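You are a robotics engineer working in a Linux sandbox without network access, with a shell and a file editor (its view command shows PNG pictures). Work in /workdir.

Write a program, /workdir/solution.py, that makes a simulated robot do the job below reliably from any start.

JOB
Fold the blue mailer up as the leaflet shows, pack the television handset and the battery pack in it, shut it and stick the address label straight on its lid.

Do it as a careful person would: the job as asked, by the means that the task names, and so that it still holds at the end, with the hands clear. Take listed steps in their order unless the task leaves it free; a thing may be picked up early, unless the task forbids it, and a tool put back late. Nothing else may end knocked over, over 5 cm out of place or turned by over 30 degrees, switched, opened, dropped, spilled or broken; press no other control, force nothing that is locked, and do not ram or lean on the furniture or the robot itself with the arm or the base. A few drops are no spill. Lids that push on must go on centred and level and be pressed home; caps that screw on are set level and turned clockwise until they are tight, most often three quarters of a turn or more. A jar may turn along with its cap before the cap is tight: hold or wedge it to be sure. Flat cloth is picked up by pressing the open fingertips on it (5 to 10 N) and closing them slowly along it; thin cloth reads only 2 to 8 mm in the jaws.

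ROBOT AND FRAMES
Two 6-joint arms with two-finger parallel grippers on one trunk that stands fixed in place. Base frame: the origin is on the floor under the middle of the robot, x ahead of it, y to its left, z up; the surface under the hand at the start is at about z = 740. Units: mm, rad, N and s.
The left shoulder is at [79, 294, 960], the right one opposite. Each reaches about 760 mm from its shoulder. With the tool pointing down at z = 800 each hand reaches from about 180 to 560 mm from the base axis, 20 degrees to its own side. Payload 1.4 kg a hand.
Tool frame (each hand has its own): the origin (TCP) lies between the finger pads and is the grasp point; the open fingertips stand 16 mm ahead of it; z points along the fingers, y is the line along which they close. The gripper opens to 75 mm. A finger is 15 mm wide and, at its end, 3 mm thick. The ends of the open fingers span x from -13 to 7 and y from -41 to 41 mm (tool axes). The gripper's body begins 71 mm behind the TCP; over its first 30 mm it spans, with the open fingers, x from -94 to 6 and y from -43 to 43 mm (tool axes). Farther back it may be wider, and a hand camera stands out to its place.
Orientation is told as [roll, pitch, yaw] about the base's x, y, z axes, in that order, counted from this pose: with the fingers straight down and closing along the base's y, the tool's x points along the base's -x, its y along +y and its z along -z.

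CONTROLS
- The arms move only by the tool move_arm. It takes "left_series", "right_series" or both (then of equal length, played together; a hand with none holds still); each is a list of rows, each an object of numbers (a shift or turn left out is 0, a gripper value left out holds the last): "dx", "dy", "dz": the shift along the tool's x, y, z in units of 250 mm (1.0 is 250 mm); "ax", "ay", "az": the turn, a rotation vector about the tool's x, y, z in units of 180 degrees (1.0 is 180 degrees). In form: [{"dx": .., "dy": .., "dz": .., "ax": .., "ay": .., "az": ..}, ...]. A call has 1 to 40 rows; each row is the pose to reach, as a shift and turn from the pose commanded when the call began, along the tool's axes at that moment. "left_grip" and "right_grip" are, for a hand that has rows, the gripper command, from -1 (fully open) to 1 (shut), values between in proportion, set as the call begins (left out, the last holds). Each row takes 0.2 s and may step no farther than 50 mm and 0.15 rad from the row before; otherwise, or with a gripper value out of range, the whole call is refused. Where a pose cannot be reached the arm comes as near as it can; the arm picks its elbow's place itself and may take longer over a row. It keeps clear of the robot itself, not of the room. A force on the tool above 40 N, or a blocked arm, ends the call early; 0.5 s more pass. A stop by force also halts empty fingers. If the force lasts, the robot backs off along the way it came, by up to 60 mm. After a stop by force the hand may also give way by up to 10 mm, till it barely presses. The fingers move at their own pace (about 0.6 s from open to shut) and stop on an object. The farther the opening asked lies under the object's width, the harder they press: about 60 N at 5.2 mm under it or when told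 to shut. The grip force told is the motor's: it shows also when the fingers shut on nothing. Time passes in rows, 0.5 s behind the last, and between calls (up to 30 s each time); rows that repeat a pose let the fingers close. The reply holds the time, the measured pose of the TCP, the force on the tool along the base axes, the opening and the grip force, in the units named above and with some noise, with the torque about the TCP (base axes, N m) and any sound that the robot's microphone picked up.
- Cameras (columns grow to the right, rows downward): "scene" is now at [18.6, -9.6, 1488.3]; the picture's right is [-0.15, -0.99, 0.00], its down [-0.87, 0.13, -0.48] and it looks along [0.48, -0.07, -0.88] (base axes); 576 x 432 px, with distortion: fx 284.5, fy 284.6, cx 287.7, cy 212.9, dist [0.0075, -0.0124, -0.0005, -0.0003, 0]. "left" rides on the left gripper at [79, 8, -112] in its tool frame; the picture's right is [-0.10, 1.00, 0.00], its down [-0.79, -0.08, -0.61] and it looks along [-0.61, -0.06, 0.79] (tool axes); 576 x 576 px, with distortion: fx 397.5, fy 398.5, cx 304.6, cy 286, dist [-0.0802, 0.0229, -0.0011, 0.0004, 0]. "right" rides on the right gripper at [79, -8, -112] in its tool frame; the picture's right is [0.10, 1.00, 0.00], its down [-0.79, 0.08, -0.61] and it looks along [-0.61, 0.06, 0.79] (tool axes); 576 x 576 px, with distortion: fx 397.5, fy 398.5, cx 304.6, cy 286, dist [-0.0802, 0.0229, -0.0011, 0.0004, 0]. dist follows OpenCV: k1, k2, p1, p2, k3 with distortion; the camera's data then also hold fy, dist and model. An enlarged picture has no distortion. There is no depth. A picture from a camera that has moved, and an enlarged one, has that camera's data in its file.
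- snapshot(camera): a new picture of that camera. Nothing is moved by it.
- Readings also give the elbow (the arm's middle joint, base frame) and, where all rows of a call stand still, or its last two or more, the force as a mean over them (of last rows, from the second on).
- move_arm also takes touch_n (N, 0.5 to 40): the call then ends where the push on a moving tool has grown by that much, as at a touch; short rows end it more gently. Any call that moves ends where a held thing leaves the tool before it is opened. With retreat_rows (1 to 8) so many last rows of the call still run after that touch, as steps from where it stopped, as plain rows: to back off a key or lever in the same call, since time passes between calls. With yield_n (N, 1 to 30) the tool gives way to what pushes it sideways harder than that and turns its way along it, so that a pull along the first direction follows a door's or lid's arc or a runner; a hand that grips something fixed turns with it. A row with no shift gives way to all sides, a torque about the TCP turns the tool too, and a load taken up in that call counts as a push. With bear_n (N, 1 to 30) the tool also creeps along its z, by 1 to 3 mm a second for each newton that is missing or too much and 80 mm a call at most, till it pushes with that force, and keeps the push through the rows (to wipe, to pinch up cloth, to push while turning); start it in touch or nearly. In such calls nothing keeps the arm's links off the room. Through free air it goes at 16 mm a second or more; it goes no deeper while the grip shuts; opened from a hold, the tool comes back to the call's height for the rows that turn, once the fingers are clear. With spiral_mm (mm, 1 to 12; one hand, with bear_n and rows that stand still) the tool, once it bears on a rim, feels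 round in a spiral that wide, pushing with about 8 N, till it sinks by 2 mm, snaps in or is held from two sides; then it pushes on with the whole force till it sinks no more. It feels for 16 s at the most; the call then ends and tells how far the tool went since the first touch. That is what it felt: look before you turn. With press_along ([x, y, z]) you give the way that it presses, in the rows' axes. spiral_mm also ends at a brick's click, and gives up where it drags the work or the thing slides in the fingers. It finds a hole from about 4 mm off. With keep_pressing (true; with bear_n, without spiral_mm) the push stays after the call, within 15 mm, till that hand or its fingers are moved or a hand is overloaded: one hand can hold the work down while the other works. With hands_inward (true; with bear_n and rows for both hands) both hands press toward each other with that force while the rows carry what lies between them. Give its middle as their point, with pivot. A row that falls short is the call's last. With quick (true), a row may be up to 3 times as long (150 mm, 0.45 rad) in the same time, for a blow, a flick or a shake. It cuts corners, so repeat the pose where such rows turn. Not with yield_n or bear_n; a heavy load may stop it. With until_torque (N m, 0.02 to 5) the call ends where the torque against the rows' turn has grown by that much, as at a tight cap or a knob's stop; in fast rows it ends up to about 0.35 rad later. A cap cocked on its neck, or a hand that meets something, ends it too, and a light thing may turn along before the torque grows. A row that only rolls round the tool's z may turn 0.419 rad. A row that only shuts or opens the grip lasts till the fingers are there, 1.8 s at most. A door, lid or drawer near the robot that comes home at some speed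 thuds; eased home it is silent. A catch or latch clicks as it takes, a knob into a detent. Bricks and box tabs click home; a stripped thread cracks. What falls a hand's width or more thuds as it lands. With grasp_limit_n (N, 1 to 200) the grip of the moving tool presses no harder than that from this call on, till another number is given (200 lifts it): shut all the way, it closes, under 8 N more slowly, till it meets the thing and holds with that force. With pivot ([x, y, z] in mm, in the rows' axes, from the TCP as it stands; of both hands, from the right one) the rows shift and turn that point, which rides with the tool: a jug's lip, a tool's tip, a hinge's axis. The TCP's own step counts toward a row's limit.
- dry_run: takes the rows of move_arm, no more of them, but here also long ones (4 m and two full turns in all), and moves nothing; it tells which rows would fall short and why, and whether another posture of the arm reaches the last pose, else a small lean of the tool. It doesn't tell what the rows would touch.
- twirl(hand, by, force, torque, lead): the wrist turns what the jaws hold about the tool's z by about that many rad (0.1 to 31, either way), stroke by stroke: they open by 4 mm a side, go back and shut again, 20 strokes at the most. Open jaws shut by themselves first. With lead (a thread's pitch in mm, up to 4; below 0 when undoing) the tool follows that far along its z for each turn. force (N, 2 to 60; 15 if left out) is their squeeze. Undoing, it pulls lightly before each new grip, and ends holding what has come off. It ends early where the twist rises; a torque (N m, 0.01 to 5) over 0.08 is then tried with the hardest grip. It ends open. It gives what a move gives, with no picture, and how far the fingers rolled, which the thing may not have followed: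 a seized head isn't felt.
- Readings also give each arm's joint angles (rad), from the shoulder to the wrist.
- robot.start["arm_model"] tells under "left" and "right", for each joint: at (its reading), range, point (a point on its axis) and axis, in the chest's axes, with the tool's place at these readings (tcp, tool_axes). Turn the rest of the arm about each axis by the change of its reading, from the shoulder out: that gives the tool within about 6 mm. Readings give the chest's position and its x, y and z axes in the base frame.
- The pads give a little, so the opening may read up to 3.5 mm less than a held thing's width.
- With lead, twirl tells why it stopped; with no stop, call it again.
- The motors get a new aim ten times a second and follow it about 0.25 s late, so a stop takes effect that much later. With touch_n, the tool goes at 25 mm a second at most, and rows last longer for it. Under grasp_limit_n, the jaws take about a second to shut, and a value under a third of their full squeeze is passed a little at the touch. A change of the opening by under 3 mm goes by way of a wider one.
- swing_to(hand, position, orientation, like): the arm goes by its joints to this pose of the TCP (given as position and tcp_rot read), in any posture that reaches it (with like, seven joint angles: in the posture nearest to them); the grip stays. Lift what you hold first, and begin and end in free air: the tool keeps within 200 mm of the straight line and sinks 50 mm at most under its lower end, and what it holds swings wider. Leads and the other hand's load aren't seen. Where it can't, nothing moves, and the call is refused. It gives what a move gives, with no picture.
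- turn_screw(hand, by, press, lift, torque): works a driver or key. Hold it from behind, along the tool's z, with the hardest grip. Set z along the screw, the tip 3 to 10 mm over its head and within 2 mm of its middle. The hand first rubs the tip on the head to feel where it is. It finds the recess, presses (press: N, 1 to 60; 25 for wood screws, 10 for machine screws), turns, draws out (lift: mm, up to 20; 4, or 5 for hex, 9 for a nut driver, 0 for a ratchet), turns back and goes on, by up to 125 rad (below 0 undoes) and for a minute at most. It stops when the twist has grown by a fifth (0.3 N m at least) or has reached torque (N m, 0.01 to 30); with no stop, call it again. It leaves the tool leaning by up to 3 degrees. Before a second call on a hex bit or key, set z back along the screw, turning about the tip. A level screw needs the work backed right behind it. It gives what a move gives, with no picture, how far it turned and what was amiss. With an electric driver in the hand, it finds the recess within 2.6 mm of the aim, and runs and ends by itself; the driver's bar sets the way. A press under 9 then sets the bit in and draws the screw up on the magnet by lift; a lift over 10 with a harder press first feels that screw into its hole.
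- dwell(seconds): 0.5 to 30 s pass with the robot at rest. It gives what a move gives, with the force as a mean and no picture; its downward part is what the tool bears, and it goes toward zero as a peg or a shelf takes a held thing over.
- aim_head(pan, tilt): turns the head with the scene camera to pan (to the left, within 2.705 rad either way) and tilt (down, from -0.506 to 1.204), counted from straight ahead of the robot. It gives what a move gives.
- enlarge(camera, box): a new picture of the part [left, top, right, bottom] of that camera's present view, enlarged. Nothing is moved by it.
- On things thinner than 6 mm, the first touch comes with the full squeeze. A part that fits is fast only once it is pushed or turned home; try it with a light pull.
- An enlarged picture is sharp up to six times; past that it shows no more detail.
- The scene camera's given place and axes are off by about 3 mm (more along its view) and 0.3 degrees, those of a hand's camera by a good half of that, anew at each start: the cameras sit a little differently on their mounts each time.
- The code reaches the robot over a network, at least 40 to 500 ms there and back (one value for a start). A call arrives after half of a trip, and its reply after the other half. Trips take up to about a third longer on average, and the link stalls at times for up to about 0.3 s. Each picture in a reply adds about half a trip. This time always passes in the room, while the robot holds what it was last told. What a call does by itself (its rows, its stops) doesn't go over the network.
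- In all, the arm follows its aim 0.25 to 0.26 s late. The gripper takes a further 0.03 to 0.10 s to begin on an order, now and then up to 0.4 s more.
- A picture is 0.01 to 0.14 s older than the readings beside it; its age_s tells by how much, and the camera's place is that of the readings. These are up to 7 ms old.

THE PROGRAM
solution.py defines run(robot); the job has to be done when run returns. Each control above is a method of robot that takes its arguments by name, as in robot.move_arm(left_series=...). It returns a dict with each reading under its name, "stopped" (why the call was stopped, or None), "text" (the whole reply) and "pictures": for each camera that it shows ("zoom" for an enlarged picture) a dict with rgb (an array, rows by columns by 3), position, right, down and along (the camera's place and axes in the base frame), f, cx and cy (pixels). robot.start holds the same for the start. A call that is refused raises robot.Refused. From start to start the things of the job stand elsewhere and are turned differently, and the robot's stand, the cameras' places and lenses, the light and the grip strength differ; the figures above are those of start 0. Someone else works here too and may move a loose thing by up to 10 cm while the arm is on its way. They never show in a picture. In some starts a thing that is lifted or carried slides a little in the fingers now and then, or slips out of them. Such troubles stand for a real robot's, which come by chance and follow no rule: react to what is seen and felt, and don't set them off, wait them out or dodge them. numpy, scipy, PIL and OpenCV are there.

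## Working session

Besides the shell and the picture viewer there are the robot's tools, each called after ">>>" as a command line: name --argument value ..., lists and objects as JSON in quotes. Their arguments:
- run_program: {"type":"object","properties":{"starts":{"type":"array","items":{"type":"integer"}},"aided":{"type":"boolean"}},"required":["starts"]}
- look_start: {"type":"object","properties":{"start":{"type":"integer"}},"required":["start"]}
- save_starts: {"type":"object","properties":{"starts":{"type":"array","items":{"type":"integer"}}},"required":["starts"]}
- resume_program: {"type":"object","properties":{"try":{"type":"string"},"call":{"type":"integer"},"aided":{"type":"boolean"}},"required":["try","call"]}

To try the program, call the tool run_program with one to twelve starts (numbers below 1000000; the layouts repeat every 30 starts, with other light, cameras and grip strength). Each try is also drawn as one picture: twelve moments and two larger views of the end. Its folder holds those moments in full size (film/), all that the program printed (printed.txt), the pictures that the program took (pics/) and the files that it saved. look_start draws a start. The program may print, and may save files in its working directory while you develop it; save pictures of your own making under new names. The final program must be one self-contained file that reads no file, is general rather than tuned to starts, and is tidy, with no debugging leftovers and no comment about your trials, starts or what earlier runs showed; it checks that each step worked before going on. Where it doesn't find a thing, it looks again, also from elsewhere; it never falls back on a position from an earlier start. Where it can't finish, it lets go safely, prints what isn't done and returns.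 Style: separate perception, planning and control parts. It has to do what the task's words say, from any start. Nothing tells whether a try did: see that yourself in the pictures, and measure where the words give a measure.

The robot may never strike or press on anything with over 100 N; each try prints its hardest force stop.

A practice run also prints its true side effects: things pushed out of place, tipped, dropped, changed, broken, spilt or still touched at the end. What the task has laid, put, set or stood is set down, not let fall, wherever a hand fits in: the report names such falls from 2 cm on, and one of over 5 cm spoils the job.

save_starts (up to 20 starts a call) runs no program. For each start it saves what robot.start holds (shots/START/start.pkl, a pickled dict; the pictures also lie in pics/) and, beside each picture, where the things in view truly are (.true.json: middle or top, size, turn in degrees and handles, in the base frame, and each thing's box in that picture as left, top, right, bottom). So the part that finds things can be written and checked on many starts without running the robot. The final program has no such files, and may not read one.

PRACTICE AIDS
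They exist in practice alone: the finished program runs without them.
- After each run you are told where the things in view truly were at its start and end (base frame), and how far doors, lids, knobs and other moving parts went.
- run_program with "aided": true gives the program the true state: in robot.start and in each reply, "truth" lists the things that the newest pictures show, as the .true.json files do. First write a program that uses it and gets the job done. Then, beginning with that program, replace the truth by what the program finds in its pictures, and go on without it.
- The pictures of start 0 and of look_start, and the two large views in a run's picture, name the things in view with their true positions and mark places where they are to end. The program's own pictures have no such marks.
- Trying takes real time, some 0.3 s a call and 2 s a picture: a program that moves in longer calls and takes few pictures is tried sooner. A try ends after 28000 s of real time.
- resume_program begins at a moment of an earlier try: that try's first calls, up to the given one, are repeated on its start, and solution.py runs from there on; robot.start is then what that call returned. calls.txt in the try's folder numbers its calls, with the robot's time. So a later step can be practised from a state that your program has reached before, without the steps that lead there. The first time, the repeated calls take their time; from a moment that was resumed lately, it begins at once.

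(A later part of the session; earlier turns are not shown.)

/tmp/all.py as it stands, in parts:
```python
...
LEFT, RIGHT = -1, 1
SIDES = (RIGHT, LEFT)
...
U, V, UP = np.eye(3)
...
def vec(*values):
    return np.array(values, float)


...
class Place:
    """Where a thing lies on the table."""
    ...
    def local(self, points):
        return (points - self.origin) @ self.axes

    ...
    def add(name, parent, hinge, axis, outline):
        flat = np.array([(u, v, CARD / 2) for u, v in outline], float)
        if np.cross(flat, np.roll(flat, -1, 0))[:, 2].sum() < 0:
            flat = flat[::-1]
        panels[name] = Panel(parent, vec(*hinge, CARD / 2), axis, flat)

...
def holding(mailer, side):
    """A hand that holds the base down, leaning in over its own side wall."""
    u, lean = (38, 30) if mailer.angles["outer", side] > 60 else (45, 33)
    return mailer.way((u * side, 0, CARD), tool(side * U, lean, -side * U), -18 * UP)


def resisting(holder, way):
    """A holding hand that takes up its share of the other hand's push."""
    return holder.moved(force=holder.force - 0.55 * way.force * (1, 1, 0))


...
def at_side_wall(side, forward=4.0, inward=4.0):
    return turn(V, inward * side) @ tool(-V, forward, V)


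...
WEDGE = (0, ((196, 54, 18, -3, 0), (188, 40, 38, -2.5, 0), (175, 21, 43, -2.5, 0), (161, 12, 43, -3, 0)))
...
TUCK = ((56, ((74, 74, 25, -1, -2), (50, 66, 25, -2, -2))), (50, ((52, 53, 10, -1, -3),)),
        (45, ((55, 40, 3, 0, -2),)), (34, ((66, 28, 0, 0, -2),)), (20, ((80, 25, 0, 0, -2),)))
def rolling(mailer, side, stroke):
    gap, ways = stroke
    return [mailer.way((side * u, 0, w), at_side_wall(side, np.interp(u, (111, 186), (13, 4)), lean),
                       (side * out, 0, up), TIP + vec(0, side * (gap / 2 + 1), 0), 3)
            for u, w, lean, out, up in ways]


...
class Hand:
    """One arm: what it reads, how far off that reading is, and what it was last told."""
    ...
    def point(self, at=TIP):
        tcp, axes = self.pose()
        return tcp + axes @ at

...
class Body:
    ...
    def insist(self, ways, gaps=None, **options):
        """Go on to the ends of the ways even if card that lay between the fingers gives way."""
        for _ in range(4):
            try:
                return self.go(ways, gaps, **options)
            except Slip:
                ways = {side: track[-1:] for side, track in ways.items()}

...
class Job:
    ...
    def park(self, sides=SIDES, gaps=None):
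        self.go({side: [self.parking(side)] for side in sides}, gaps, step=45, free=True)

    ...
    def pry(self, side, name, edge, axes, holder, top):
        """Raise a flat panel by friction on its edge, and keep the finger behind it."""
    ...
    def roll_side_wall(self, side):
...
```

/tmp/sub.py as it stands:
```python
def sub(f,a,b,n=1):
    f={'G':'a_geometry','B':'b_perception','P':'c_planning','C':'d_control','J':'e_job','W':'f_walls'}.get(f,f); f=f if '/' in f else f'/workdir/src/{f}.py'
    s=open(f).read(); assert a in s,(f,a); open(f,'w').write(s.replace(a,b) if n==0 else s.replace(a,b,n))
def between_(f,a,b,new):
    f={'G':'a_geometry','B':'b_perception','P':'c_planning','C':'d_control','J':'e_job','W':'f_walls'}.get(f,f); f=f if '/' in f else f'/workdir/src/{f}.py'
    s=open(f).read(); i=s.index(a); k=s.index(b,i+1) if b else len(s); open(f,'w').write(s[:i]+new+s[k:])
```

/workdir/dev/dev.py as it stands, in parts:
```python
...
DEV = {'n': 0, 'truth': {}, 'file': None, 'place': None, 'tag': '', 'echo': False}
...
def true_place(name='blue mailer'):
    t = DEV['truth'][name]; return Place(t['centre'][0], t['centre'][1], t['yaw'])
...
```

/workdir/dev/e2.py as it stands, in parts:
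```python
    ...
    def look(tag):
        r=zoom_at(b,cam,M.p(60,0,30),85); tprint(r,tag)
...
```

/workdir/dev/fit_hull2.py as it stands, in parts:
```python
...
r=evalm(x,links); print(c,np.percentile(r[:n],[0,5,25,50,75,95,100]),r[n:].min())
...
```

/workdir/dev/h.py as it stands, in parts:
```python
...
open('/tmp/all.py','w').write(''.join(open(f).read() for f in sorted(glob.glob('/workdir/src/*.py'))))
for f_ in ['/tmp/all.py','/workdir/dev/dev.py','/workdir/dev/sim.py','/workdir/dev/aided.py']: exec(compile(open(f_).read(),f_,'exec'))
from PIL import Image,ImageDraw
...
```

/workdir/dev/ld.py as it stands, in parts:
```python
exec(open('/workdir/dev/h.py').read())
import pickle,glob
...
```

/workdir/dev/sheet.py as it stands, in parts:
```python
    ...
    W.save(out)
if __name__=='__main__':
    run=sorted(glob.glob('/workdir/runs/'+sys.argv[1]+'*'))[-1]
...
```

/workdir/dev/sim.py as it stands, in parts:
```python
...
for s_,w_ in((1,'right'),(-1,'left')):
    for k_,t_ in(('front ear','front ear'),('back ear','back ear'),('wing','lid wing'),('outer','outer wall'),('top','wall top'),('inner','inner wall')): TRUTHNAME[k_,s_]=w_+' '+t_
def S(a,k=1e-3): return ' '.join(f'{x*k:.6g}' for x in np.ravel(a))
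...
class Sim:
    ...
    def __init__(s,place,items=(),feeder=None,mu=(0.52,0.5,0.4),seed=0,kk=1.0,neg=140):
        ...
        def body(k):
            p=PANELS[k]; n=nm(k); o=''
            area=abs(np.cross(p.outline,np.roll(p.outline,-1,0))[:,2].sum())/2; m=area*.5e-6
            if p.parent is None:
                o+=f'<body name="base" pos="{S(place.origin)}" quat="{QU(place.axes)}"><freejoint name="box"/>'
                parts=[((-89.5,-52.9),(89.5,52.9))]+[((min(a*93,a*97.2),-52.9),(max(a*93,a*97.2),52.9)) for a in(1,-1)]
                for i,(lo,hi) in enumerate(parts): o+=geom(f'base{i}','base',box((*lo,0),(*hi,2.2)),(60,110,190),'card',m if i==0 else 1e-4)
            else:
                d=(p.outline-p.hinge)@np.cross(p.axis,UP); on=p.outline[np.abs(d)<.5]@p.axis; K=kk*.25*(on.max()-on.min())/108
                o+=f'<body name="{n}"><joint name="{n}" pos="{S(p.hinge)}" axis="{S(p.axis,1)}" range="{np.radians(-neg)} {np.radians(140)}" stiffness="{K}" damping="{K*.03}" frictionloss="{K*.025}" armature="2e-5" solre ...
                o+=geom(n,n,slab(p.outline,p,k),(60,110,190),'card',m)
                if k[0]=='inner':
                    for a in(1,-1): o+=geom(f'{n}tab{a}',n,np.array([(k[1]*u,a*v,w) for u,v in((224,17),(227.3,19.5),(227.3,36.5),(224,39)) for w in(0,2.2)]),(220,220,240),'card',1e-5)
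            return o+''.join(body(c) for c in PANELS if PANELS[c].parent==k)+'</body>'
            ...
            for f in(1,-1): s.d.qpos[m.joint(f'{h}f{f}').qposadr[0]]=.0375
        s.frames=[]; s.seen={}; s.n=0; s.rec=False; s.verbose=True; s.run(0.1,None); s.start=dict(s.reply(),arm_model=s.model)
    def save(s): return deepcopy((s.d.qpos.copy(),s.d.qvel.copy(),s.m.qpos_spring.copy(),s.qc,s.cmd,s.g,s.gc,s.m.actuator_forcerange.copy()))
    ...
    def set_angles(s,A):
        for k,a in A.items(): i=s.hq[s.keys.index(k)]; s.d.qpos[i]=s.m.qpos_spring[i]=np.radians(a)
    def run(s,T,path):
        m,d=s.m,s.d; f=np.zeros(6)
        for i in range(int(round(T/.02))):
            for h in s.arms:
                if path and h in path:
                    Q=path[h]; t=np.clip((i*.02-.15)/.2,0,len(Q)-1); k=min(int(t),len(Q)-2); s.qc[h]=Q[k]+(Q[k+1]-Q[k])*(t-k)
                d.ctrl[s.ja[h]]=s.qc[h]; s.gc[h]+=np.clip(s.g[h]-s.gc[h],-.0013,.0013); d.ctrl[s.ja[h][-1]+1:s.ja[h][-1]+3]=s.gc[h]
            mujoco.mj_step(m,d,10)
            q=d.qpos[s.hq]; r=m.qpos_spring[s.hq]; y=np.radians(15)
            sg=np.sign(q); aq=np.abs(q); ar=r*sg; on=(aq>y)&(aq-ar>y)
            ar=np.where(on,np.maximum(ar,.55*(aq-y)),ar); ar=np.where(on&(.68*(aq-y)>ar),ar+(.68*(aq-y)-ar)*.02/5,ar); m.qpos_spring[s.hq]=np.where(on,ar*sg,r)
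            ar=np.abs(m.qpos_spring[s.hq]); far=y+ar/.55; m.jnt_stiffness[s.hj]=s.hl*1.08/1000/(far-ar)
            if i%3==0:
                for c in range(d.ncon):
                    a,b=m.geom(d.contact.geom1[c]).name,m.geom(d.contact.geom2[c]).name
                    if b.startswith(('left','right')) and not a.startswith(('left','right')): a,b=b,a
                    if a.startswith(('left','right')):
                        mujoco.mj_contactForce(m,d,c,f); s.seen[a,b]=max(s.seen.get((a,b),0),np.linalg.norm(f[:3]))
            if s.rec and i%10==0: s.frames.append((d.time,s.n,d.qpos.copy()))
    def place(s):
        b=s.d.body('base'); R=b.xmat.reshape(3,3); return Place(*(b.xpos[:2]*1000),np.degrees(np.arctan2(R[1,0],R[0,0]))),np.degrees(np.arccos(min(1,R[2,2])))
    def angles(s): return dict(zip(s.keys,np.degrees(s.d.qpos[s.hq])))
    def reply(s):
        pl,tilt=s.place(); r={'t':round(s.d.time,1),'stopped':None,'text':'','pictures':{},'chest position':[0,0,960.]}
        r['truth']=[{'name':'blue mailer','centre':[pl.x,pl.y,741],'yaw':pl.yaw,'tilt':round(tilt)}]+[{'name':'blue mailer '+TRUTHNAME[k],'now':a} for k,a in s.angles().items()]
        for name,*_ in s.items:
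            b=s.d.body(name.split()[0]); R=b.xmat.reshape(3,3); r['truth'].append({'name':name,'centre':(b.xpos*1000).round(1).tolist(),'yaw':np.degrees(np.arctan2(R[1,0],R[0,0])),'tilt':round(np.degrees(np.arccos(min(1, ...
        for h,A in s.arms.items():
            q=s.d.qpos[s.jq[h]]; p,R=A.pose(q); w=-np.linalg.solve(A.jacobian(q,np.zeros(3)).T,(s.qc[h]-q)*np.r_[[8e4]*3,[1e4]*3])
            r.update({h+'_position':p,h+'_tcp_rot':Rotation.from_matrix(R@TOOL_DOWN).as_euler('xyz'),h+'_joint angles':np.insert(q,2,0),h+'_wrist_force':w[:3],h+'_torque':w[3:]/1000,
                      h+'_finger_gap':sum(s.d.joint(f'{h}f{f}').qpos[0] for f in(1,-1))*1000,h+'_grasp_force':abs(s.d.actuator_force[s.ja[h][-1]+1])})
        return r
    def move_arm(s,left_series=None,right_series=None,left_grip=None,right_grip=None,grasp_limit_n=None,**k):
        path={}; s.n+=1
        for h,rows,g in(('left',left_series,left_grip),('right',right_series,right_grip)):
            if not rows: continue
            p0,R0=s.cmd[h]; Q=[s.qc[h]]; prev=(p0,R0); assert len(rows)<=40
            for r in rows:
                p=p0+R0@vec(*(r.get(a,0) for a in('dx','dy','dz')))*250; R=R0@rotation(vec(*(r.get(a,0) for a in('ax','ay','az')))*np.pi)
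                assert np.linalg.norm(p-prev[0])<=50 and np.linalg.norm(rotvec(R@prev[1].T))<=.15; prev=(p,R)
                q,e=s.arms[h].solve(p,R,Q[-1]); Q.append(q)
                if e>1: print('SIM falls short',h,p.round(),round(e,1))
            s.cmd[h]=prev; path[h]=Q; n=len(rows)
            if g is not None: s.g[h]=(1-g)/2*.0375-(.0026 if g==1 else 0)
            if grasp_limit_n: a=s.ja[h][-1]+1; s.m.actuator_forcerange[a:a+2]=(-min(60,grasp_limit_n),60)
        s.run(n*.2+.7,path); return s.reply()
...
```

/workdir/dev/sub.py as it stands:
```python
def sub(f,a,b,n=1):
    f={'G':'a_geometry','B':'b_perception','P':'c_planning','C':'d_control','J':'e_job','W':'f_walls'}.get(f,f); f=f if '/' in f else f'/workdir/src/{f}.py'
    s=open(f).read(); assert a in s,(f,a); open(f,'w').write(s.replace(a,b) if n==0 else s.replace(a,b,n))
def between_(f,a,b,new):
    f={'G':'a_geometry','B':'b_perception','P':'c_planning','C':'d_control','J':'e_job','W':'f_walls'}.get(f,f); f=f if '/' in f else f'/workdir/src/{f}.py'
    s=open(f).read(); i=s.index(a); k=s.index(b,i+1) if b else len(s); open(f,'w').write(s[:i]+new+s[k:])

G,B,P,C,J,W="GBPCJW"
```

```bash
cd /workdir; for s in 4 17 18; do echo "== $s"; awk '/--- roll the right wall/{c++} c==1' runs/083_start$s/log.txt | grep -v "^ *> stopped" | cut -c1-170 | head -34; done; echo; grep -n -B8 -A3 click runs/07[23]_start19/log.txt | cut -c1-200 | head -70
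```

```text
== 4
--- roll the right wall (call 373)
[377] pry<roll_side_wall t=935 |r[224  -1  -2] P[-8.6  0.1 -3.1] g0 |l[-47  -4   2] P[  5.3   0.1 -19.2] g0 box(423,71,-91,t0) F=79 B=82 Rbe=89
[378] pry<roll_side_wall t=941 |r[197   0  65] P[-2.5  0.  -1.3] g0 |l[-48  -4   1] P[  2.1   0.1 -19.1] g0 Ro=12 Rt=31 Ri=15
[379] insist<roll_side_wall t=945 |r[165   0  12] P[-5.6  0.9 -2.4] g0 Ro=8 Rt=44 Ri=12
[380] insist<roll_side_wall t=948 |r[96 -1 73] P[-1.1 -0.1 -0.7] g0 Rfe=90 Rbe=90 Ro=90 Rt=23 Ri=5
[381] insist<roll_side_wall t=951 |r[74 -1 54] P[-1.2  0.  -1. ] g55 B=81 Rfe=103 Rbe=104 Ro=92 Rt=74 Ri=14
[382] insist<roll_side_wall t=952 |r[77 -1 49] P[-0.8  0.1 -3.6] g50 F=80 Rbe=106 Ri=31
[383] insist<roll_side_wall t=954 |r[77  0 41] P[ 0.1  0.2 -2.8] g45 Rfe=99 Rbe=99 Rt=71 Ri=51
[384] insist<roll_side_wall t=956 |r[81  1 32] P[-0.   0.4 -3.4] g34 Rfe=96 Rbe=95 Ro=91 Rt=70 Ri=73
[385] insist<roll_side_wall t=958 |r[92  2 27] P[ 0.1 -0.5 -2.3] g20 Rfe=90 Rbe=89 Ro=89 Rt=67 Ri=97
[386] insist<lock_tabs t=960 |r[95  2 27] P[-0.  -0.7 -2.4] g11 Rbe=90 Ro=90 Ri=110
[387] insist<lock_tabs t=962 |r[96  2 26] P[ 0.  -0.9 -4. ] g9 F=81 Rt=66 Ri=114
[388] insist<lock_tabs t=966 |r[96  1 21] P[ -1.3   0.9 -20.3] g9 F=82 B=82
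[389] insist<lock_tabs t=968 |r[96  2 24] P[-1.2  0.5 -6.4] g9 box(423,70,-91,t0) Ri=113
[390] insist<lock_tabs t=970 |r[93  3 18] P[-0.3 -0.2 -3.6] g22 Rfe=89 Rbe=89 Ro=89 Rt=62 Ri=106
[391] insist<lock_tabs t=972 |r[96  1 21] P[ 0.2 -0.9 -0.4] g9 Rfe=90 Rbe=90 Ro=90 Rt=65 Ri=115
[392] insist<lock_tabs t=974
[393] insist<lock_tabs t=978 |r[96  0 16] P[ -1.1   0.8 -18.9] g9 Rt=66 Ri=114
[394] insist<lock_tabs t=980 |r[95  1 19] P[-1.   0.6 -5.1] g9
[395] insist<lock_tabs t=982 |r[94  2 18] P[-0.6  0.2 -4.2] g22 Rfe=89 Rbe=89 Rt=63 Ri=107
[396] insist<lock_tabs t=984 |r[95  1 22] P[ 0.2 -0.8 -0.8] g11 F=81 Rfe=90 Rbe=90 Ri=115
[397] insist<lock_tabs t=986 |r[96  1 21] P[ 0.1 -0.9 -2.6] g9 Rt=64 Ri=116
[398] insist<lock_tabs t=991 |r[98 -2 14] P[ -1.    0.7 -24.3] g9 F=82 Rt=65 Ri=114
[399] insist<lock_tabs t=993 |r[96  1 20] P[-1.   0.6 -5.4] g9 Rt=66
[400] insist<lock_tabs t=994 |r[94  3 18] P[-0.6  0.1 -4.1] g22 Rfe=89 Rbe=89 Ro=89 Rt=62 Ri=107
!!! setback a side wall's tabs did not click home
[403] insist<recover t=1001 |r[ 99  -1 119] P[-0.4  0.5 -0.8] g36 F=80 B=81 Rfe=88 Ro=52 Rt=40 Ri=69
[404] insist<recover t=1003 |r[ 98  -9 170] P[-0.7  0.7 -3.5] g36
[405] insist<recover t=1005 |l[-49  -2  82] P[ 0.2  0.2 -0.5] g14
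[406] insist<recover t=1006 |l[-74  -1 129] P[ 0.7  0.5 -1.2] g14
## box(423,70,-91,t0) F=80? B=81? L=-32? Rfe=88 Rbe=89? Rw=19 Ro=52 Rt=40 Ri=69 Lfe=89 Lbe=89
=== checkpoint 411 at call 411
== 17
--- roll the right wall (call 354)
[358] pry<roll_side_wall t=818 |r[226  -1  -3] P[-8.9 -0.1 -2. ] g0 |l[-47  -5   2] P[  5.4   0.1 -19.7] g0 B=82 Rbe=88
[359] pry<roll_side_wall t=823 |r[192   0  65] P[-1.7  0.2 -0.8] g0 |l[-49  -5   1] P[  2.3   0.  -19.9] g0 Ro=10 Rt=16 Ri=40
[360] insist<roll_side_wall t=826 |r[168  -3  10] P[-7.2  1.3 -2.9] g0 Rt=13 Ri=43
[361] insist<roll_side_wall t=830 |r[95  0 78] P[-1.1  0.1 -0.5] g0 Rfe=91 Rbe=91 Ro=90 Rt=7 Ri=24
[362] insist<roll_side_wall t=832 |r[73 -1 58] P[-1.8 -0.  -3.2] g57 F=81 Rfe=100 Rbe=102 Ro=92 Rt=27 Ri=58
[363] insist<roll_side_wall t=834 |r[75 -1 50] P[ 0.  -0.4 -2.8] g51 Rfe=98 Rbe=98 Ro=91 Rt=28 Ri=77
[364] insist<roll_side_wall t=835 |r[77 -2 41] P[ 0.7 -0.4 -1.7] g45 B=80 Rfe=94 Rbe=94 Rt=27 Ri=94
[365] insist<roll_side_wall t=837 |r[84 -3 30] P[ 0.4 -0.2 -1.9] g34 B=76 Rfe=90 Rbe=89 Ro=89 Rt=26 Ri=117
[366] insist<roll_side_wall t=839 |r[92 -1 31] P[ 0.2 -0.3 -3.1] g21 |l[-45  -3   2] P[  2.2   0.1 -21.8] g0
[367] insist<roll_side_wall t=841 Rt=35
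[368] insist<lock_tabs t=842 |r[94 -1 31] P[-0.3 -0.3 -4. ] g14 B=78 Rt=44 Ri=124
[369] insist<lock_tabs t=844 Rt=46 Ri=123
   NEAR {'arms': (2, 15, '4[-118,0,-165]>2[-173,-79,-72]')}
[370] insist<lock_tabs t=848 |r[98 -3  3] P[  0.   -0.9 -12.4] g10 B=79 Rt=58 Ri=122
   NEAR {'arms': (6, 0, '4[-118,-8,-197]>2[-173,-79,-72]')}
[371] insist<lock_tabs t=850 |r[97 -1  5] P[ 0.1 -1.3  2. ] g9 B=80 Ri=121
[372] insist<lock_tabs t=851 |r[95 -2  5] P[ 0.5 -1.1  2. ] g22 box(392,75,-92,t0) Rt=50 Ri=119
[373] insist<lock_tabs t=853 |r[99 -4 11] P[ 0.6 -1.6  4.2] g13 |l[-45  -2   4] P[ 0.4  0.1 -2. ] g0
[374] insist<lock_tabs t=854 |r[97 -5 15] P[ 0.4 -1.1  2.4] g11 box(392,74,-92,t3) Rt=57 Lo=3
[375] insist<lock_tabs t=856 |r[98 -6 15] P[ 0.1 -0.8 -0.2] g9 box(392,73,-93,t3) Rt=59
   NEAR {'arms': (4, 15, '4[-118,0,-165]>2[-173,-79,-72]')}
[376] insist<lock_tabs t=860 |r[ 99 -10   3] P[ -0.1  -0.  -13.1] g9 box(390,75,-93,t0) Rt=60 Ri=119
   NEAR {'arms': (8, 0, '4[-118,-8,-197]>2[-173,-79,-72]')}
[377] insist<lock_tabs t=862 |r[98 -9  5] P[-0.1 -0.2  1.4] g9 box(391,75,-94,t0)
[378] insist<lock_tabs t=863 |r[94 -6  5] P[ 0.5 -0.6  1.8] g22 box(393,73,-92,t2) Rt=51 Ri=116 Lfe=85
[379] insist<lock_tabs t=864 |r[96 -6 14] P[ 0.7 -1.   2.8] g11 box(395,75,-93,t3) Rt=57 Ri=121 Lo=3
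[380] insist<lock_tabs t=867 |r[99 -8 15] P[ 0.3 -0.7  0.3] g9 |l[-43  -2   6] P[ 0.   0.2 -2.7] g0 box(393,73,-94,t3) Rt=59 Ri=120
   NEAR {'arms': (4, 5, '4[-118,0,-165]>2[-173,-79,-72]')}
[381] insist<lock_tabs t=870 |r[101 -12   0] P[  0.1  -0.1 -18.1] g9 box(392,74,-94,t0) Rt=61 Ri=119
   NEAR {'arms': (4, 0, '4[-118,0,-165]>2[-173,-79,-72]')}
[382] insist<lock_tabs t=872 |r[ 98 -10   3] P[-0.1  0.   2. ] g9 box(393,75,-94,t0)
[383] insist<lock_tabs t=874 |r[95 -7  3] P[ 0.4 -0.5  2.5] g22 box(396,72,-92,t1) Rt=52 Ri=115
!!! setback a side wall's tabs did not click home
== 18
--- roll the right wall (call 305)
[309] pry<roll_side_wall t=696 |r[223  -1  -2] P[-8.4  0.4 -4.1] g0 |l[-46  -4   0] P[  4.9   0.  -18.8] g0 box(417,71,-91,t0) Rbe=88
[310] pry<roll_side_wall t=701 |r[196   0  66] P[-2.4  0.4 -2.1] g0 |l[-47  -4   0] P[  1.7  -0.  -18.7] g0 Ro=12 Rt=28 Ri=18
[311] insist<roll_side_wall t=705 |r[163   0  13] P[-4.7  0.1 -2.5] g0 Ro=9 Rt=40 Ri=14
[312] insist<roll_side_wall t=708 |r[95  2 75] P[-1.  -0.3 -0.3] g0 Rbe=90 Ro=90 Rt=18 Ri=6
[313] insist<roll_side_wall t=710 |r[73  2 55] P[-1.8  0.3 -2.1] g56 Rfe=99 Rbe=99 Ro=92 Rt=71 Ri=15
[314] insist<roll_side_wall t=712 |r[76  2 50] P[-1.3  0.3 -4.1] g50 Rt=80 Ri=24
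[315] insist<roll_side_wall t=713 |r[76  2 42] P[-0.3  0.3 -3.6] g45 Rfe=98 Rbe=98 Rw=66 Ro=91 Ri=40
[316] insist<roll_side_wall t=715 |r[81  3 41] P[-1.   0.7 -6.4] g35 Rfe=96 Rbe=96 Rw=73 Rt=81 Ri=51
[317] insist<roll_side_wall t=716 |r[86  4 40] P[-1.   0.4 -7. ] g33 Rfe=92 Rbe=92 Rw=75 Ro=89 Ri=58
[318] insist<lock_tabs t=718 Rfe=91 Rbe=91 Rw=74
[319] insist<lock_tabs t=720 |r[87  6 38] P[-0.4 -0.2 -8.8] g34 Rfe=89 Rbe=89 Rw=71 Ro=88 Ri=59
[320] insist<lock_tabs t=724 |r[99 30 17] P[ -1.8  -2.7 -15.1] g34 Rw=46 Ro=89 Rt=77 Ri=93
[321] insist<lock_tabs t=726 |r[98 30 20] P[-1.6 -4.  -2. ] g34 Rw=47
[322] insist<lock_tabs t=727 Rw=49 Rt=76 Ri=94
[323] insist<lock_tabs t=728 |r[94 24 27] P[-0.6 -3.6 -1.2] g33 box(417,70,-91,t0) B=83 Rw=58 Rt=74 Ri=89
[324] insist<lock_tabs t=730 |r[91 22 28] P[-0.4 -2.7 -3.9] g33 Rw=60 Ro=88 Ri=84
[325] insist<lock_tabs t=734 |r[99 27 18] P[ -1.9  -2.2 -16. ] g33 B=84 Rw=48 Ro=89 Rt=76 Ri=94
[326] insist<lock_tabs t=736 |r[98 28 21] P[-1.7 -3.6 -2.5] g33
[327] insist<lock_tabs t=737 B=83 Rw=49 Rt=75 Ri=96
[328] insist<lock_tabs t=738 |r[95 23 27] P[-0.7 -3.5 -1.5] g32 box(416,70,-91,t0) B=84 Rw=59 Rt=74 Ri=90
[329] insist<lock_tabs t=740 |r[92 22 28] P[-0.5 -2.8 -3.9] g32 Rw=61 Rt=73 Ri=86
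[330] insist<lock_tabs t=744 |r[100  29  14] P[ -1.5  -2.4 -19.5] g32 B=85 Rw=47 Rt=75 Ri=96
[331] insist<lock_tabs t=746 |r[92 29 21] P[-0.8 -3.3 -2.2] g17 B=82 Rw=65 Rt=73 Ri=100
[332] insist<lock_tabs t=748 |r[90 23 21] P[-0.6 -2.3 -2.9] g22 B=81 Rt=69 Ri=97
!!! setback a side wall's tabs did not click home
[335] insist<recover t=754 |r[ 89  28 128] P[-0.3  0.3 -1.8] g36 box(417,70,-91,t0) B=77 Rbe=88 Rw=72 Rt=47 Ri=58
[336] insist<recover t=756 |l[-45  -2  81] P[ 0.   0.1 -0. ] g14
[337] insist<recover t=757 |l[-68   1 137] P[ 0.4  0.2 -1.3] g14
## box(417,70,-91,t0) F=82? B=77? L=-35? Rfe=89 Rbe=88 Rw=72 Ro=51 Rt=47 Ri=58 Lfe=89 Lbe=83
=== checkpoint 342 at call 342

runs/072_start19/log.txt-19-Traceback (most recent call last):
runs/072_start19/log.txt-20-  File "solution.py", line 1515, in run
runs/072_start19/log.txt-21-    try: f(robot)
runs/072_start19/log.txt-22-         ~^^^^^^^
runs/072_start19/log.txt-23-  File "solution.py", line 1597, in run
runs/072_start19/log.txt-24-    j.roll_side_wall(LEFT)
runs/072_start19/log.txt-25-    ~~~~~~~~~~~~~~~~^^^^^^
runs/072_start19/log.txt-26-  File "solution.py", line 1449, in roll_side_wall
runs/072_start19/log.txt:27:    raise Setback("a side wall's tabs did not click home")
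runs/072_start19/log.txt:28:<run_path>.Setback: a side wall's tabs did not click home
runs/072_start19/log.txt-29-
runs/072_start19/log.txt-30-real time 95
--
runs/073_start19/log.txt-14-[275] insist<roll_side_wall t=642 |l[-73   2  53] P[ 1.3  0.2 -1.9] g57 plan[-76   0  54][ 2  0 -2] Lt=71 Li=16
runs/073_start19/log.txt-15-[276] insist<roll_side_wall t=644 |l[-76   1  47] P[ 0.5 -0.2 -2.8] g50 plan[-78   0  48][ 1  0 -3] Lt=86 Li=18
runs/073_start19/log.txt-16-[277] insist<roll_side_wall t=645 |l[-77   2  39] P[-0.1  0.1 -2.6] g46 plan[-78   0  39][ 0  0 -2] Lfe=90 Lbe=90 Lt=90 Li=31
runs/073_start19/log.txt-17-[278] insist<roll_side_wall t=647 |l[-83   2  27] P[-0.1 -0.1 -1.6] g32 plan[-84   0  28][ 0  0 -2] Lt=91 Li=55
runs/073_start19/log.txt-18-[279] insist<roll_side_wall t=649 |l[-90   2  26] P[ 0.3  0.3 -2.8] g21 plan[-91   0  25][ 0  0 -2] Li=72
runs/073_start19/log.txt-19-[280] insist<lock_tabs t=650 |l[-93   2  27] P[-0.3 -0.5 -2.7] g11 plan[-95  -4  24][ 0  0 -2] Lt=70 Li=106
runs/073_start19/log.txt-20-[281] insist<lock_tabs t=653 |l[-95   1  26] P[-0.1 -0.6 -4.5] g9 plan[-95  -4  24][ 0  0 -4] Li=110
runs/073_start19/log.txt-21-[282] insist<lock_tabs t=657 |l[-95   0  22] P[  1.3   2.1 -24.6] g9 plan[-95  -4   5][  0   0 -14]
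runs/073_start19/log.txt:22:      > heard: click, click Lt=80 Li=100
runs/073_start19/log.txt-23-[283] insist<lock_tabs t=658 |l[-95   2  24] P[  1.2   1.9 -11. ] g9 plan[-95  -4   7][0 0 0]
runs/073_start19/log.txt-24-[284] insist<lock_tabs t=660 |l[-95   2  25] P[  1.3   1.9 -11.5] g22 plan[-95  -4   7][0 0 0] Lfe=89 Lbe=89 Li=99
runs/073_start19/log.txt-25-## walls box(414,72,-85,t0) F=84? B=84? L=-39? Rfe=89 Rbe=89? Rw=25 Ro=90 Rt=84 Ri=95 Lfe=89 Lbe=89? Lo=90 Lt=80 Li=99
```

```bash
cd /workdir; python3 - <<'E'
exec(open('/workdir/dev/sub.py').read())
S='/workdir/dev/sim.py'
sub(S,"(227.3,19.5),(227.3,36.5)","(228.3,19.5),(228.3,36.5)")
sub(S,"s.gc[h]+=np.clip(s.g[h]-s.gc[h],-.0013,.0013)","sp=s.speed.get(h,.0013); s.gc[h]+=np.clip(s.g[h]-s.gc[h],-sp,.0013)")
sub(S,"s.frames=[]; s.seen={}","s.speed={}; s.clicked=set(); s.heard=0; s.frames=[]; s.seen={}")
sub(S,"if grasp_limit_n: a=","if grasp_limit_n: s.speed[h]=.0013 if grasp_limit_n>60 else .0007 if grasp_limit_n>=8 else .0003; a=")
sub(S,"            if i%3==0:","""            for sd in SIDES:
                o,t_,n_=(np.degrees(q[s.keys.index((k,sd))]) for k in('outer','top','inner'))
                if sd not in s.clicked and t_>79 and abs(o+t_+n_-270)<3 and o>86: s.clicked.add(sd); s.heard+=2
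            if i%3==0:""")
sub(S,"        for name,*_ in s.items:\n            b=s.d.body","        if s.heard: r['text']='heard: click, click'; s.heard=0\n        for name,*_ in s.items:\n            b=s.d.body")
E
cat > /tmp/roll.py <<'E'
import sys
exec(open('/workdir/dev/h.py').read())
def state(F=80,B=81,**more):
    A={'front':F,'back':B,'lid':-32,('wing',RIGHT):19}
    for s in SIDES: A['front ear',s]=A['back ear',s]=89
    return A
def setup(A,du=0,dw=0,place=(410,70,-90),mu=(.52,.5,.4),top=1.0,inner=1.0):
    sim=Sim(Place(*place),mu=mu)
    for s in SIDES: sim.hl[sim.keys.index(('top',s))]*=top; sim.hl[sim.keys.index(('inner',s))]*=inner
    j=Job(sim); j.park(gaps={1:0,-1:0}); sim.set_angles(A); sim.run(.5,None); j.look(); j.mailer.place.y-=du; DEV['place']=true_place()
    for h in j.hands.values(): h.arm.points=h.arm.points-UP*dw; h.arm.tcp=h.arm.tcp-UP*dw
    if dw:
        rd=Hand.read
        for h in j.hands.values():
            def read(reply,h=h): rd(h,{**reply,h.name+'_position':reply[h.name+'_position']-UP*dw})
            h.read=read; h.read(sim.reply()); h.told=h.told._replace(tcp=h.told.tcp-UP*dw)
    return sim,j
if __name__=='__main__':
    for top in(1.0,1.3):
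        t=time.time(); sim,j=setup(state(),top=top); sim.rec=True
        try: j.roll_side_wall(RIGHT)
        except Setback as e: print(e)
        print(time.time()-t)
E
python3 /tmp/roll.py 2>&1 | grep -v lift_off | cut -c1-150 | head -60
```

```text
[6] pry<roll_side_wall t=16 |r[228   1   1] P[-9.5 -0.1 -4.3] g-0 box(410,70,-90,t0) F=80 B=77 L=-34 Rfe=89 Rbe=89 Rw=19 Lfe=89 Lbe=89   L.f+0>base0:1
[7] pry<roll_side_wall t=21 |r[181   5  66] P[-0.  -0.1 -1.3] g-0 |l[-42   0   6] P[  1.6   0.3 -19.9] g-0 Rt=2 Ri=3   L.f+0>base0:11 L.f-0>base0:12 R
[8] pry<roll_side_wall t=22 |r[237  -1  18] P[0.1 0.1 0.5] g-0    L.f+0>base0:12 L.f-0>base0:13
[10] pry<roll_side_wall t=28 |r[228   1   1] P[-9.6 -0.1 -4.3] g-0 Ri=2   L.f+0>base0:12 L.f-0>base0:13 R.f+0>table:9,innerR:9
[11] pry<roll_side_wall t=33 |r[191   2  66] P[-1.5  0.  -1.5] g-0 |l[-40   1   6] P[  1.3   0.2 -19.9] g-0 Ro=10 Rt=25 Ri=33   L.f+0>base0:11 L.f-0>b
[12] insist<roll_side_wall t=37 |r[161   0  13] P[-3.   0.2 -0.1] g-0 box(410,71,-90,t0) Ro=16 Rt=20 Ri=25   L.f+0>base0:12 L.f-0>base0:14 R.f+0>inner
[13] insist<roll_side_wall t=40 |r[95  3 79] P[-1.6  0.  -0.5] g-0 Rfe=90 Rbe=90 Ro=90 Rt=12 Ri=17   L.f+0>base0:11 L.f-0>base0:12 R.f+0>innerR:3,topR
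[14] insist<roll_side_wall t=42 |r[72  4 60] P[-1.7 -0.1 -2.2] g56 B=76 Rfe=99 Rbe=97 Ro=93 Rt=49 Ri=34   L.f+0>base0:11 L.f-0>base0:12 R.f+0>innerR:3
[15] insist<roll_side_wall t=44 |r[74  3 50] P[-0.4 -0.3 -2.6] g50 Rfe=93 Rbe=95 Ro=92 Rt=70   L.f+0>base0:11 L.f-0>base0:13 R.f+0>innerR:2 R.f-0>oute
[16] insist<roll_side_wall t=45 |r[77  3 43] P[-0.2 -0.  -3.2] g45 B=77 Rfe=90 Rbe=92 Ro=90 Rt=82 Ri=38   L.f+0>base0:11 L.f-0>base0:12 R.f+0>innerR:3
[17] insist<roll_side_wall t=47 |r[83  2 33] P[-0.4  0.2 -3.8] g34 B=78 Rfe=89 Rbe=90 Ro=89 Rt=88 Ri=55   L.f+0>base0:11 L.f-0>base0:12 R.f+0>innerR:3
[18] insist<roll_side_wall t=48 |r[90  2 29] P[-0.2 -0.  -3.3] g20 B=79 Rbe=89 Rt=90 Ri=73   L.f+0>base0:12 L.f-0>base0:14 R.f+0>innerR:4 R.f-0>outerR
[19] insist<lock_tabs t=50 |r[94  2 29] P[-0.1 -0.3 -3.6] g11 B=77 Rt=71 Ri=104   L.f+0>base0:11 L.f-0>base0:12 R.f+0>innerR:36 R.f-0>outerR:23 R.f-1>
[20] insist<lock_tabs t=52 |r[95  2 29] P[-0.3 -0.4 -5.5] g8 Rt=70 Ri=111   L.f+0>base0:10 L.f-0>base0:12 R.f+0>innerR:13 R.f+1>innerR:3 R.f+2>innerR:
[21] insist<lock_tabs t=56 |r[96  7  7] P[ -0.4  -1.1 -14.1] g8 |l[-39   3   6] P[  0.9  -0.  -19.4] g-0 box(413,70,-89,t0)   L.f+0>base0:14 L.f-0>bas
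[22] insist<lock_tabs t=57 Rt=68 Ri=113   L.f+0>base0:12 L.f-0>base0:15 R.f+0>innerR:1 R.f+1>innerR:4 R.f+2>innerR:6 R.f+3>innerR:7 R.f-2>outerR:9 R.f
[23] insist<lock_tabs t=58 |r[93  3  6] P[ 0.5 -1.   1.1] g22 B=76 Rfe=88 Rbe=88 Ro=88 Rt=71 Ri=100   L.f+0>base0:10 L.f-0>base0:13 R.f+0>innerR:6 R.f
[24] insist<lock_tabs t=60 |r[96 -2 20] P[ 0.3 -0.5 -0.5] g11 B=77 Ro=89 Rt=73 Ri=106   L.f+0>base0:9 L.f-0>base0:13 R.f+0>innerR:4 R.f-2>outerR:2 R.f
[25] insist<lock_tabs t=62 |r[95 -2 20] P[ 0.3 -0.5 -2.8] g8 Rfe=89 Rbe=89 Ro=90 Rt=70 Ri=110   L.f+0>base0:9 L.f-0>base0:13 R.f+0>innerR:3 R.f+1>inne
[26] insist<lock_tabs t=66 |r[96  1  6] P[ -0.2  -0.5 -14.4] g9 |l[-37   4   6] P[  0.5  -0.1 -19. ] g-0
      > heard: click, click box(414,69,-88,t0) B=78 Rbe=91 Rt=83 Ri=98   L.f+0>base0:12 L.f-0>base0:16 R.f+0>innerR:4 R.f+1>innerR:5 R.f+2>innerR:6 R.
[27] insist<lock_tabs t=67 Rt=79 Ri=101   L.f+0>base0:11 L.f-0>base0:16 R.f+0>innerR:3 R.f+1>innerR:4 R.f+2>innerR:5 R.f+3>innerR:5 R.f-0>outerR:1 R.f
[28] insist<lock_tabs t=68 |r[95 -1  5] P[ 0.3 -0.5  1. ] g22 Rfe=88 Rbe=88 Ro=88 Rt=72 Ri=100   L.f+0>base0:9 L.f-0>base0:13 R.f+0>innerR:6 R.f+1>inn
7.601328134536743
[36] pry<roll_side_wall t=16 |r[228   1   1] P[-9.5 -0.1 -4.3] g-0 box(410,70,-90,t0)   L.f+0>base0:12 L.f-0>base0:13 R.f+0>table:9,innerR:10
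[37] pry<roll_side_wall t=21 |r[181   5  66] P[-0.  -0.1 -1.3] g-0 |l[-42   0   6] P[  1.6   0.3 -19.9] g-0 Ri=5   L.f+0>base0:11 L.f-0>base0:12 R.f+0
[38] pry<roll_side_wall t=22 |r[237  -1  18] P[0.1 0.1 0.5] g-0    L.f+0>base0:12 L.f-0>base0:13
[40] pry<roll_side_wall t=28 |r[228   1   1] P[-9.6 -0.1 -4.3] g-0 Ri=4   L.f+0>base0:12 L.f-0>base0:13 R.f+0>table:9,innerR:9
[41] pry<roll_side_wall t=33 |r[190   2  65] P[-1.4  0.  -1.3] g-0 |l[-40   1   6] P[  1.3   0.2 -19.9] g-0 Ro=11 Rt=10 Ri=48   L.f+0>base0:11 L.f-0>b
[42] insist<roll_side_wall t=37 |r[162   0  13] P[-3.2  0.2 -0. ] g-0 box(410,71,-90,t0) Ro=16 Rt=7 Ri=38   L.f+0>base0:14 L.f-0>base0:15 R.f+0>innerR
[43] insist<roll_side_wall t=40 |r[95  3 79] P[-1.6  0.  -0.4] g-0 Rfe=90 Rbe=90 Ro=91 Rt=3 Ri=27   L.f+0>base0:11 L.f-0>base0:12 R.f+0>innerR:4,topR:
[44] insist<roll_side_wall t=42 |r[72  4 60] P[-1.8 -0.1 -2.4] g56 B=76 Rfe=101 Rbe=98 Ro=93 Rt=14 Ri=71   L.f+0>base0:11 L.f-0>base0:13 R.f+0>innerR:
[45] insist<roll_side_wall t=44 |r[73  3 51] P[-0.4 -0.3 -2.8] g50 F=79 Rfe=96 Rbe=94 Ro=92 Ri=93   L.f+0>base0:11 L.f-0>base0:13 R.f+0>innerR:3 R.f-0
[46] insist<roll_side_wall t=45 |r[76  3 42] P[-0.1 -0.  -2.9] g45 F=80 B=77 Rfe=91 Rbe=90 Ro=90 Ri=109   L.f+0>base0:11 L.f-0>base0:12 R.f+0>innerR:2
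[47] insist<roll_side_wall t=47 |r[83  2 31] P[-0.2  0.  -3.1] g34 Rfe=89 Rbe=88 Ro=88 Rt=13 Ri=131   L.f+0>base0:14 L.f-0>base0:15 R.f+0>innerR:3 R.f
[48] insist<roll_side_wall t=48 |r[88  2 27] P[ 0.1 -0.1 -2.3] g20 Rbe=89 Ro=90 Rt=20 Ri=140   L.f+0>base0:11 L.f-0>base0:12 R.f+0>innerR:4 R.f-0>oute
[49] insist<lock_tabs t=50 |r[93  2 26] P[ 0.  -0.6 -2.4] g11 Rbe=90 Ro=91 Rt=33   L.f+0>base0:10 L.f-0>base0:12 R.f+0>innerR:3 R.f-0>outerR:3
[50] insist<lock_tabs t=52 |r[95  2 26] P[-0.2 -0.7 -4.3] g7 Rbe=89 Rt=39   L.f+0>base0:13 L.f-0>base0:15 R.f+0>innerR:5 R.f+1>innerR:5 R.f+2>innerR:5
[51] insist<lock_tabs t=56 |r[96  3  5] P[ -0.3  -0.8 -13.6] g7 |l[-38   2   6] P[  0.8   0.  -19.4] g-0 box(411,70,-90,t0) Rt=40 Ri=139   L.f+0>base0
[52] insist<lock_tabs t=57 Rt=39 Ri=140   L.f+0>base0:12 L.f-0>base0:15 R.f+0>innerR:6 R.f+1>innerR:5 R.f+2>innerR:4 R.f+3>innerR:1 R.f-0>outerR:12 R.
[53] insist<lock_tabs t=58 |r[92  1  5] P[ 0.7 -0.8  1.4] g22 Ro=90 Rt=31 Ri=137   L.f+0>base0:10 L.f-0>base0:12 R.f+0>innerR:15 R.f+1>innerR:11 R.f+2
[54] insist<lock_tabs t=60 |r[94 -2 20] P[ 0.6 -0.4 -0.4] g11 Rbe=90 Ro=91 Rt=34 Ri=140   L.f+0>base0:10 L.f-0>base0:12 R.f+0>innerR:3 R.f-0>outerR:3
[55] insist<lock_tabs t=62 |r[96 -2 20] P[ 0.1 -0.5 -2.6] g7 Rbe=89 Rt=39   L.f+0>base0:10 L.f-0>base0:12 R.f+0>innerR:6 R.f+1>innerR:5 R.f+2>innerR:4
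[56] insist<lock_tabs t=66 |r[96 -1  5] P[ -0.2  -0.4 -13.9] g7 box(412,69,-89,t0) Rt=40 Ri=139   L.f+0>base0:13 L.f-0>base0:16 R.f+0>innerR:7 R.f+1>i
[57] insist<lock_tabs t=67 |l[-36   3   6] P[  0.4  -0.1 -19.1] g-0 Rt=39 Ri=140   L.f+0>base0:11 L.f-0>base0:15 R.f+0>innerR:7,base0:3 R.f+1>innerR:5
[58] insist<lock_tabs t=68 |r[93 -2  5] P[ 0.6 -0.5  1.3] g22 Ro=90 Rt=31 Ri=137   L.f+0>base0:9 L.f-0>base0:13 R.f+0>innerR:16 R.f+1>innerR:12 R.f+2>
[59] insist<lock_tabs t=70 |r[95 -3 20] P[ 0.5 -0.3 -0.3] g11 Rfe=90 Rbe=90 Ro=91 Rt=34 Ri=140   L.f+0>base0:9 L.f-0>base0:13 R.f+0>innerR:2 R.f-0>out
[60] insist<lock_tabs t=72 |r[96 -4 20] P[ 0.1 -0.4 -2.6] g7 Rfe=89 Rbe=89 Rt=39   L.f+0>base0:9 L.f-0>base0:13 R.f+0>innerR:9 R.f+1>innerR:6 R.f+2>in
[61] insist<lock_tabs t=76 |r[97 -2  4] P[ -0.1  -0.3 -19.6] g7 B=76 Rt=41 Ri=139   L.f+0>base0:12 L.f-0>base0:16 R.f+0>innerR:10 R.f+1>innerR:8 R.f+2
[62] insist<lock_tabs t=78 Rt=39 Ri=140   L.f+0>base0:11 L.f-0>base0:15 R.f+0>base0:8,innerR:11 R.f+1>innerR:9 R.f+2>innerR:6 R.f+3>innerR:0 R.f-0>out
[63] insist<lock_tabs t=79 |r[104  -2   4] P[-1.3 -0.7  0.7] g22 Rfe=90 Rbe=90   L.f+0>base0:9 L.f-0>base0:13 R.f+0>innerR:16,base0:11 R.f+1>innerR:12
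a side wall's tabs did not click home
8.519268989562988
```

```bash
cd /workdir; cat > /tmp/roll2.py <<'E'
import sys
sys.argv=sys.argv[:1]+sys.argv[1:]
exec(open('/tmp/roll.py').read().split("if __name__")[0])
def log(*a): pass
def ang(sim,s=RIGHT): A=sim.angles(); return '/'.join(f"{A[k,s]:.0f}" for k in('outer','top','inner'))
LIFT = (0, ((150, 28, 40, -1.5, 1.5), (132, 44, 35, -2, 1), (103, 54, 28, -3, 0), (100, 79, 25, -2, 0)))
CURL=(0,((99,79,25,-5,0),(91,79,25,-7,-4),(84,73,25,-5,-8),(80,63,25,-2,-9),(80,63,25,-2,-9)))
UNCURL=(0,((84,74,25,-2,-1),(97,78,25,-2,0)))
def to_lift(j,sim,side=RIGHT):
    m=j.mailer; holder=holding(m,-side)
    j.pry(side,('inner',side),vec(side*224.5,0),at_side_wall(side,4,-4),holder,54)
    for st in(WEDGE,LIFT): j.body.insist({side:rolling(m,side,st)},{side:st[0]},step=10)
    return holder
if __name__=='__main__':
  for top,du,dw in((1,0,0),(.8,0,0),(1.3,0,0),(1.3,3,3),(1.3,-3,-3),(1.3,3,-3),(1.3,-3,3),(1.5,0,4),(1,0,-5)):
    sim,j=setup(state(),du,dw,top=top); o=f'{top} {du} {dw}: '
    try:
        holder=to_lift(j,sim); o+=ang(sim)
        for st in(CURL,UNCURL,*TUCK):
            W=rolling(j.mailer,RIGHT,st)
            j.body.insist({RIGHT:W,LEFT:[resisting(holder,w) for w in W]},{RIGHT:st[0]},step=10); o+=' '+ang(sim)
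            if st is CURL: o+=str(j.mailer.place.local(j.hands[RIGHT].point()).round()[::2])
        p=sim.place(); o+=f' box {p[0].x:.0f} {p[0].y:.0f} {p[0].yaw:.0f}'
    except Setback as e: o+=str(e)
    print(o,flush=True)
E
python3 /tmp/roll2.py
```

```text
1 0 0: 87/14/19 81/75/40[74. 60.] 71/51/22 83/82/25 77/81/30 77/81/33 81/81/43 88/104/57 box 421 71 -89
0.8 0 0: an edge of the card keeps slipping off the finger
1.3 0 0: 87/4/30 83/12/115[76. 57.] 66/4/80 56/10/111 56/9/111 53/9/111 54/9/112 57/8/112 box 427 76 -89
1.3 3 3: 0/-0/25 0/-0/25[88. 40.] 0/-0/25 0/-0/25 0/-0/25 0/-0/25 0/-0/25 0/-0/25 box 410 70 -90
1.3 -3 -3: 89/4/34 84/12/118[76. 56.] 66/5/85 52/9/113 53/8/112 51/8/113 54/8/113 56/8/113 box 428 75 -88
1.3 3 -3: 87/4/29 84/14/116[74. 59.] 66/6/81 38/12/134 32/11/136 29/12/140 29/21/140 20/10/123 box 412 70 -90
1.3 -3 3: an edge of the card keeps slipping off the finger
1.5 0 4: an edge of the card keeps slipping off the finger
1 0 -5: 89/13/19 87/88/41[74. 58.] 69/60/23 53/93/24 53/89/27 46/90/26 38/96/26 18/121/40 box 426 78 -88
```

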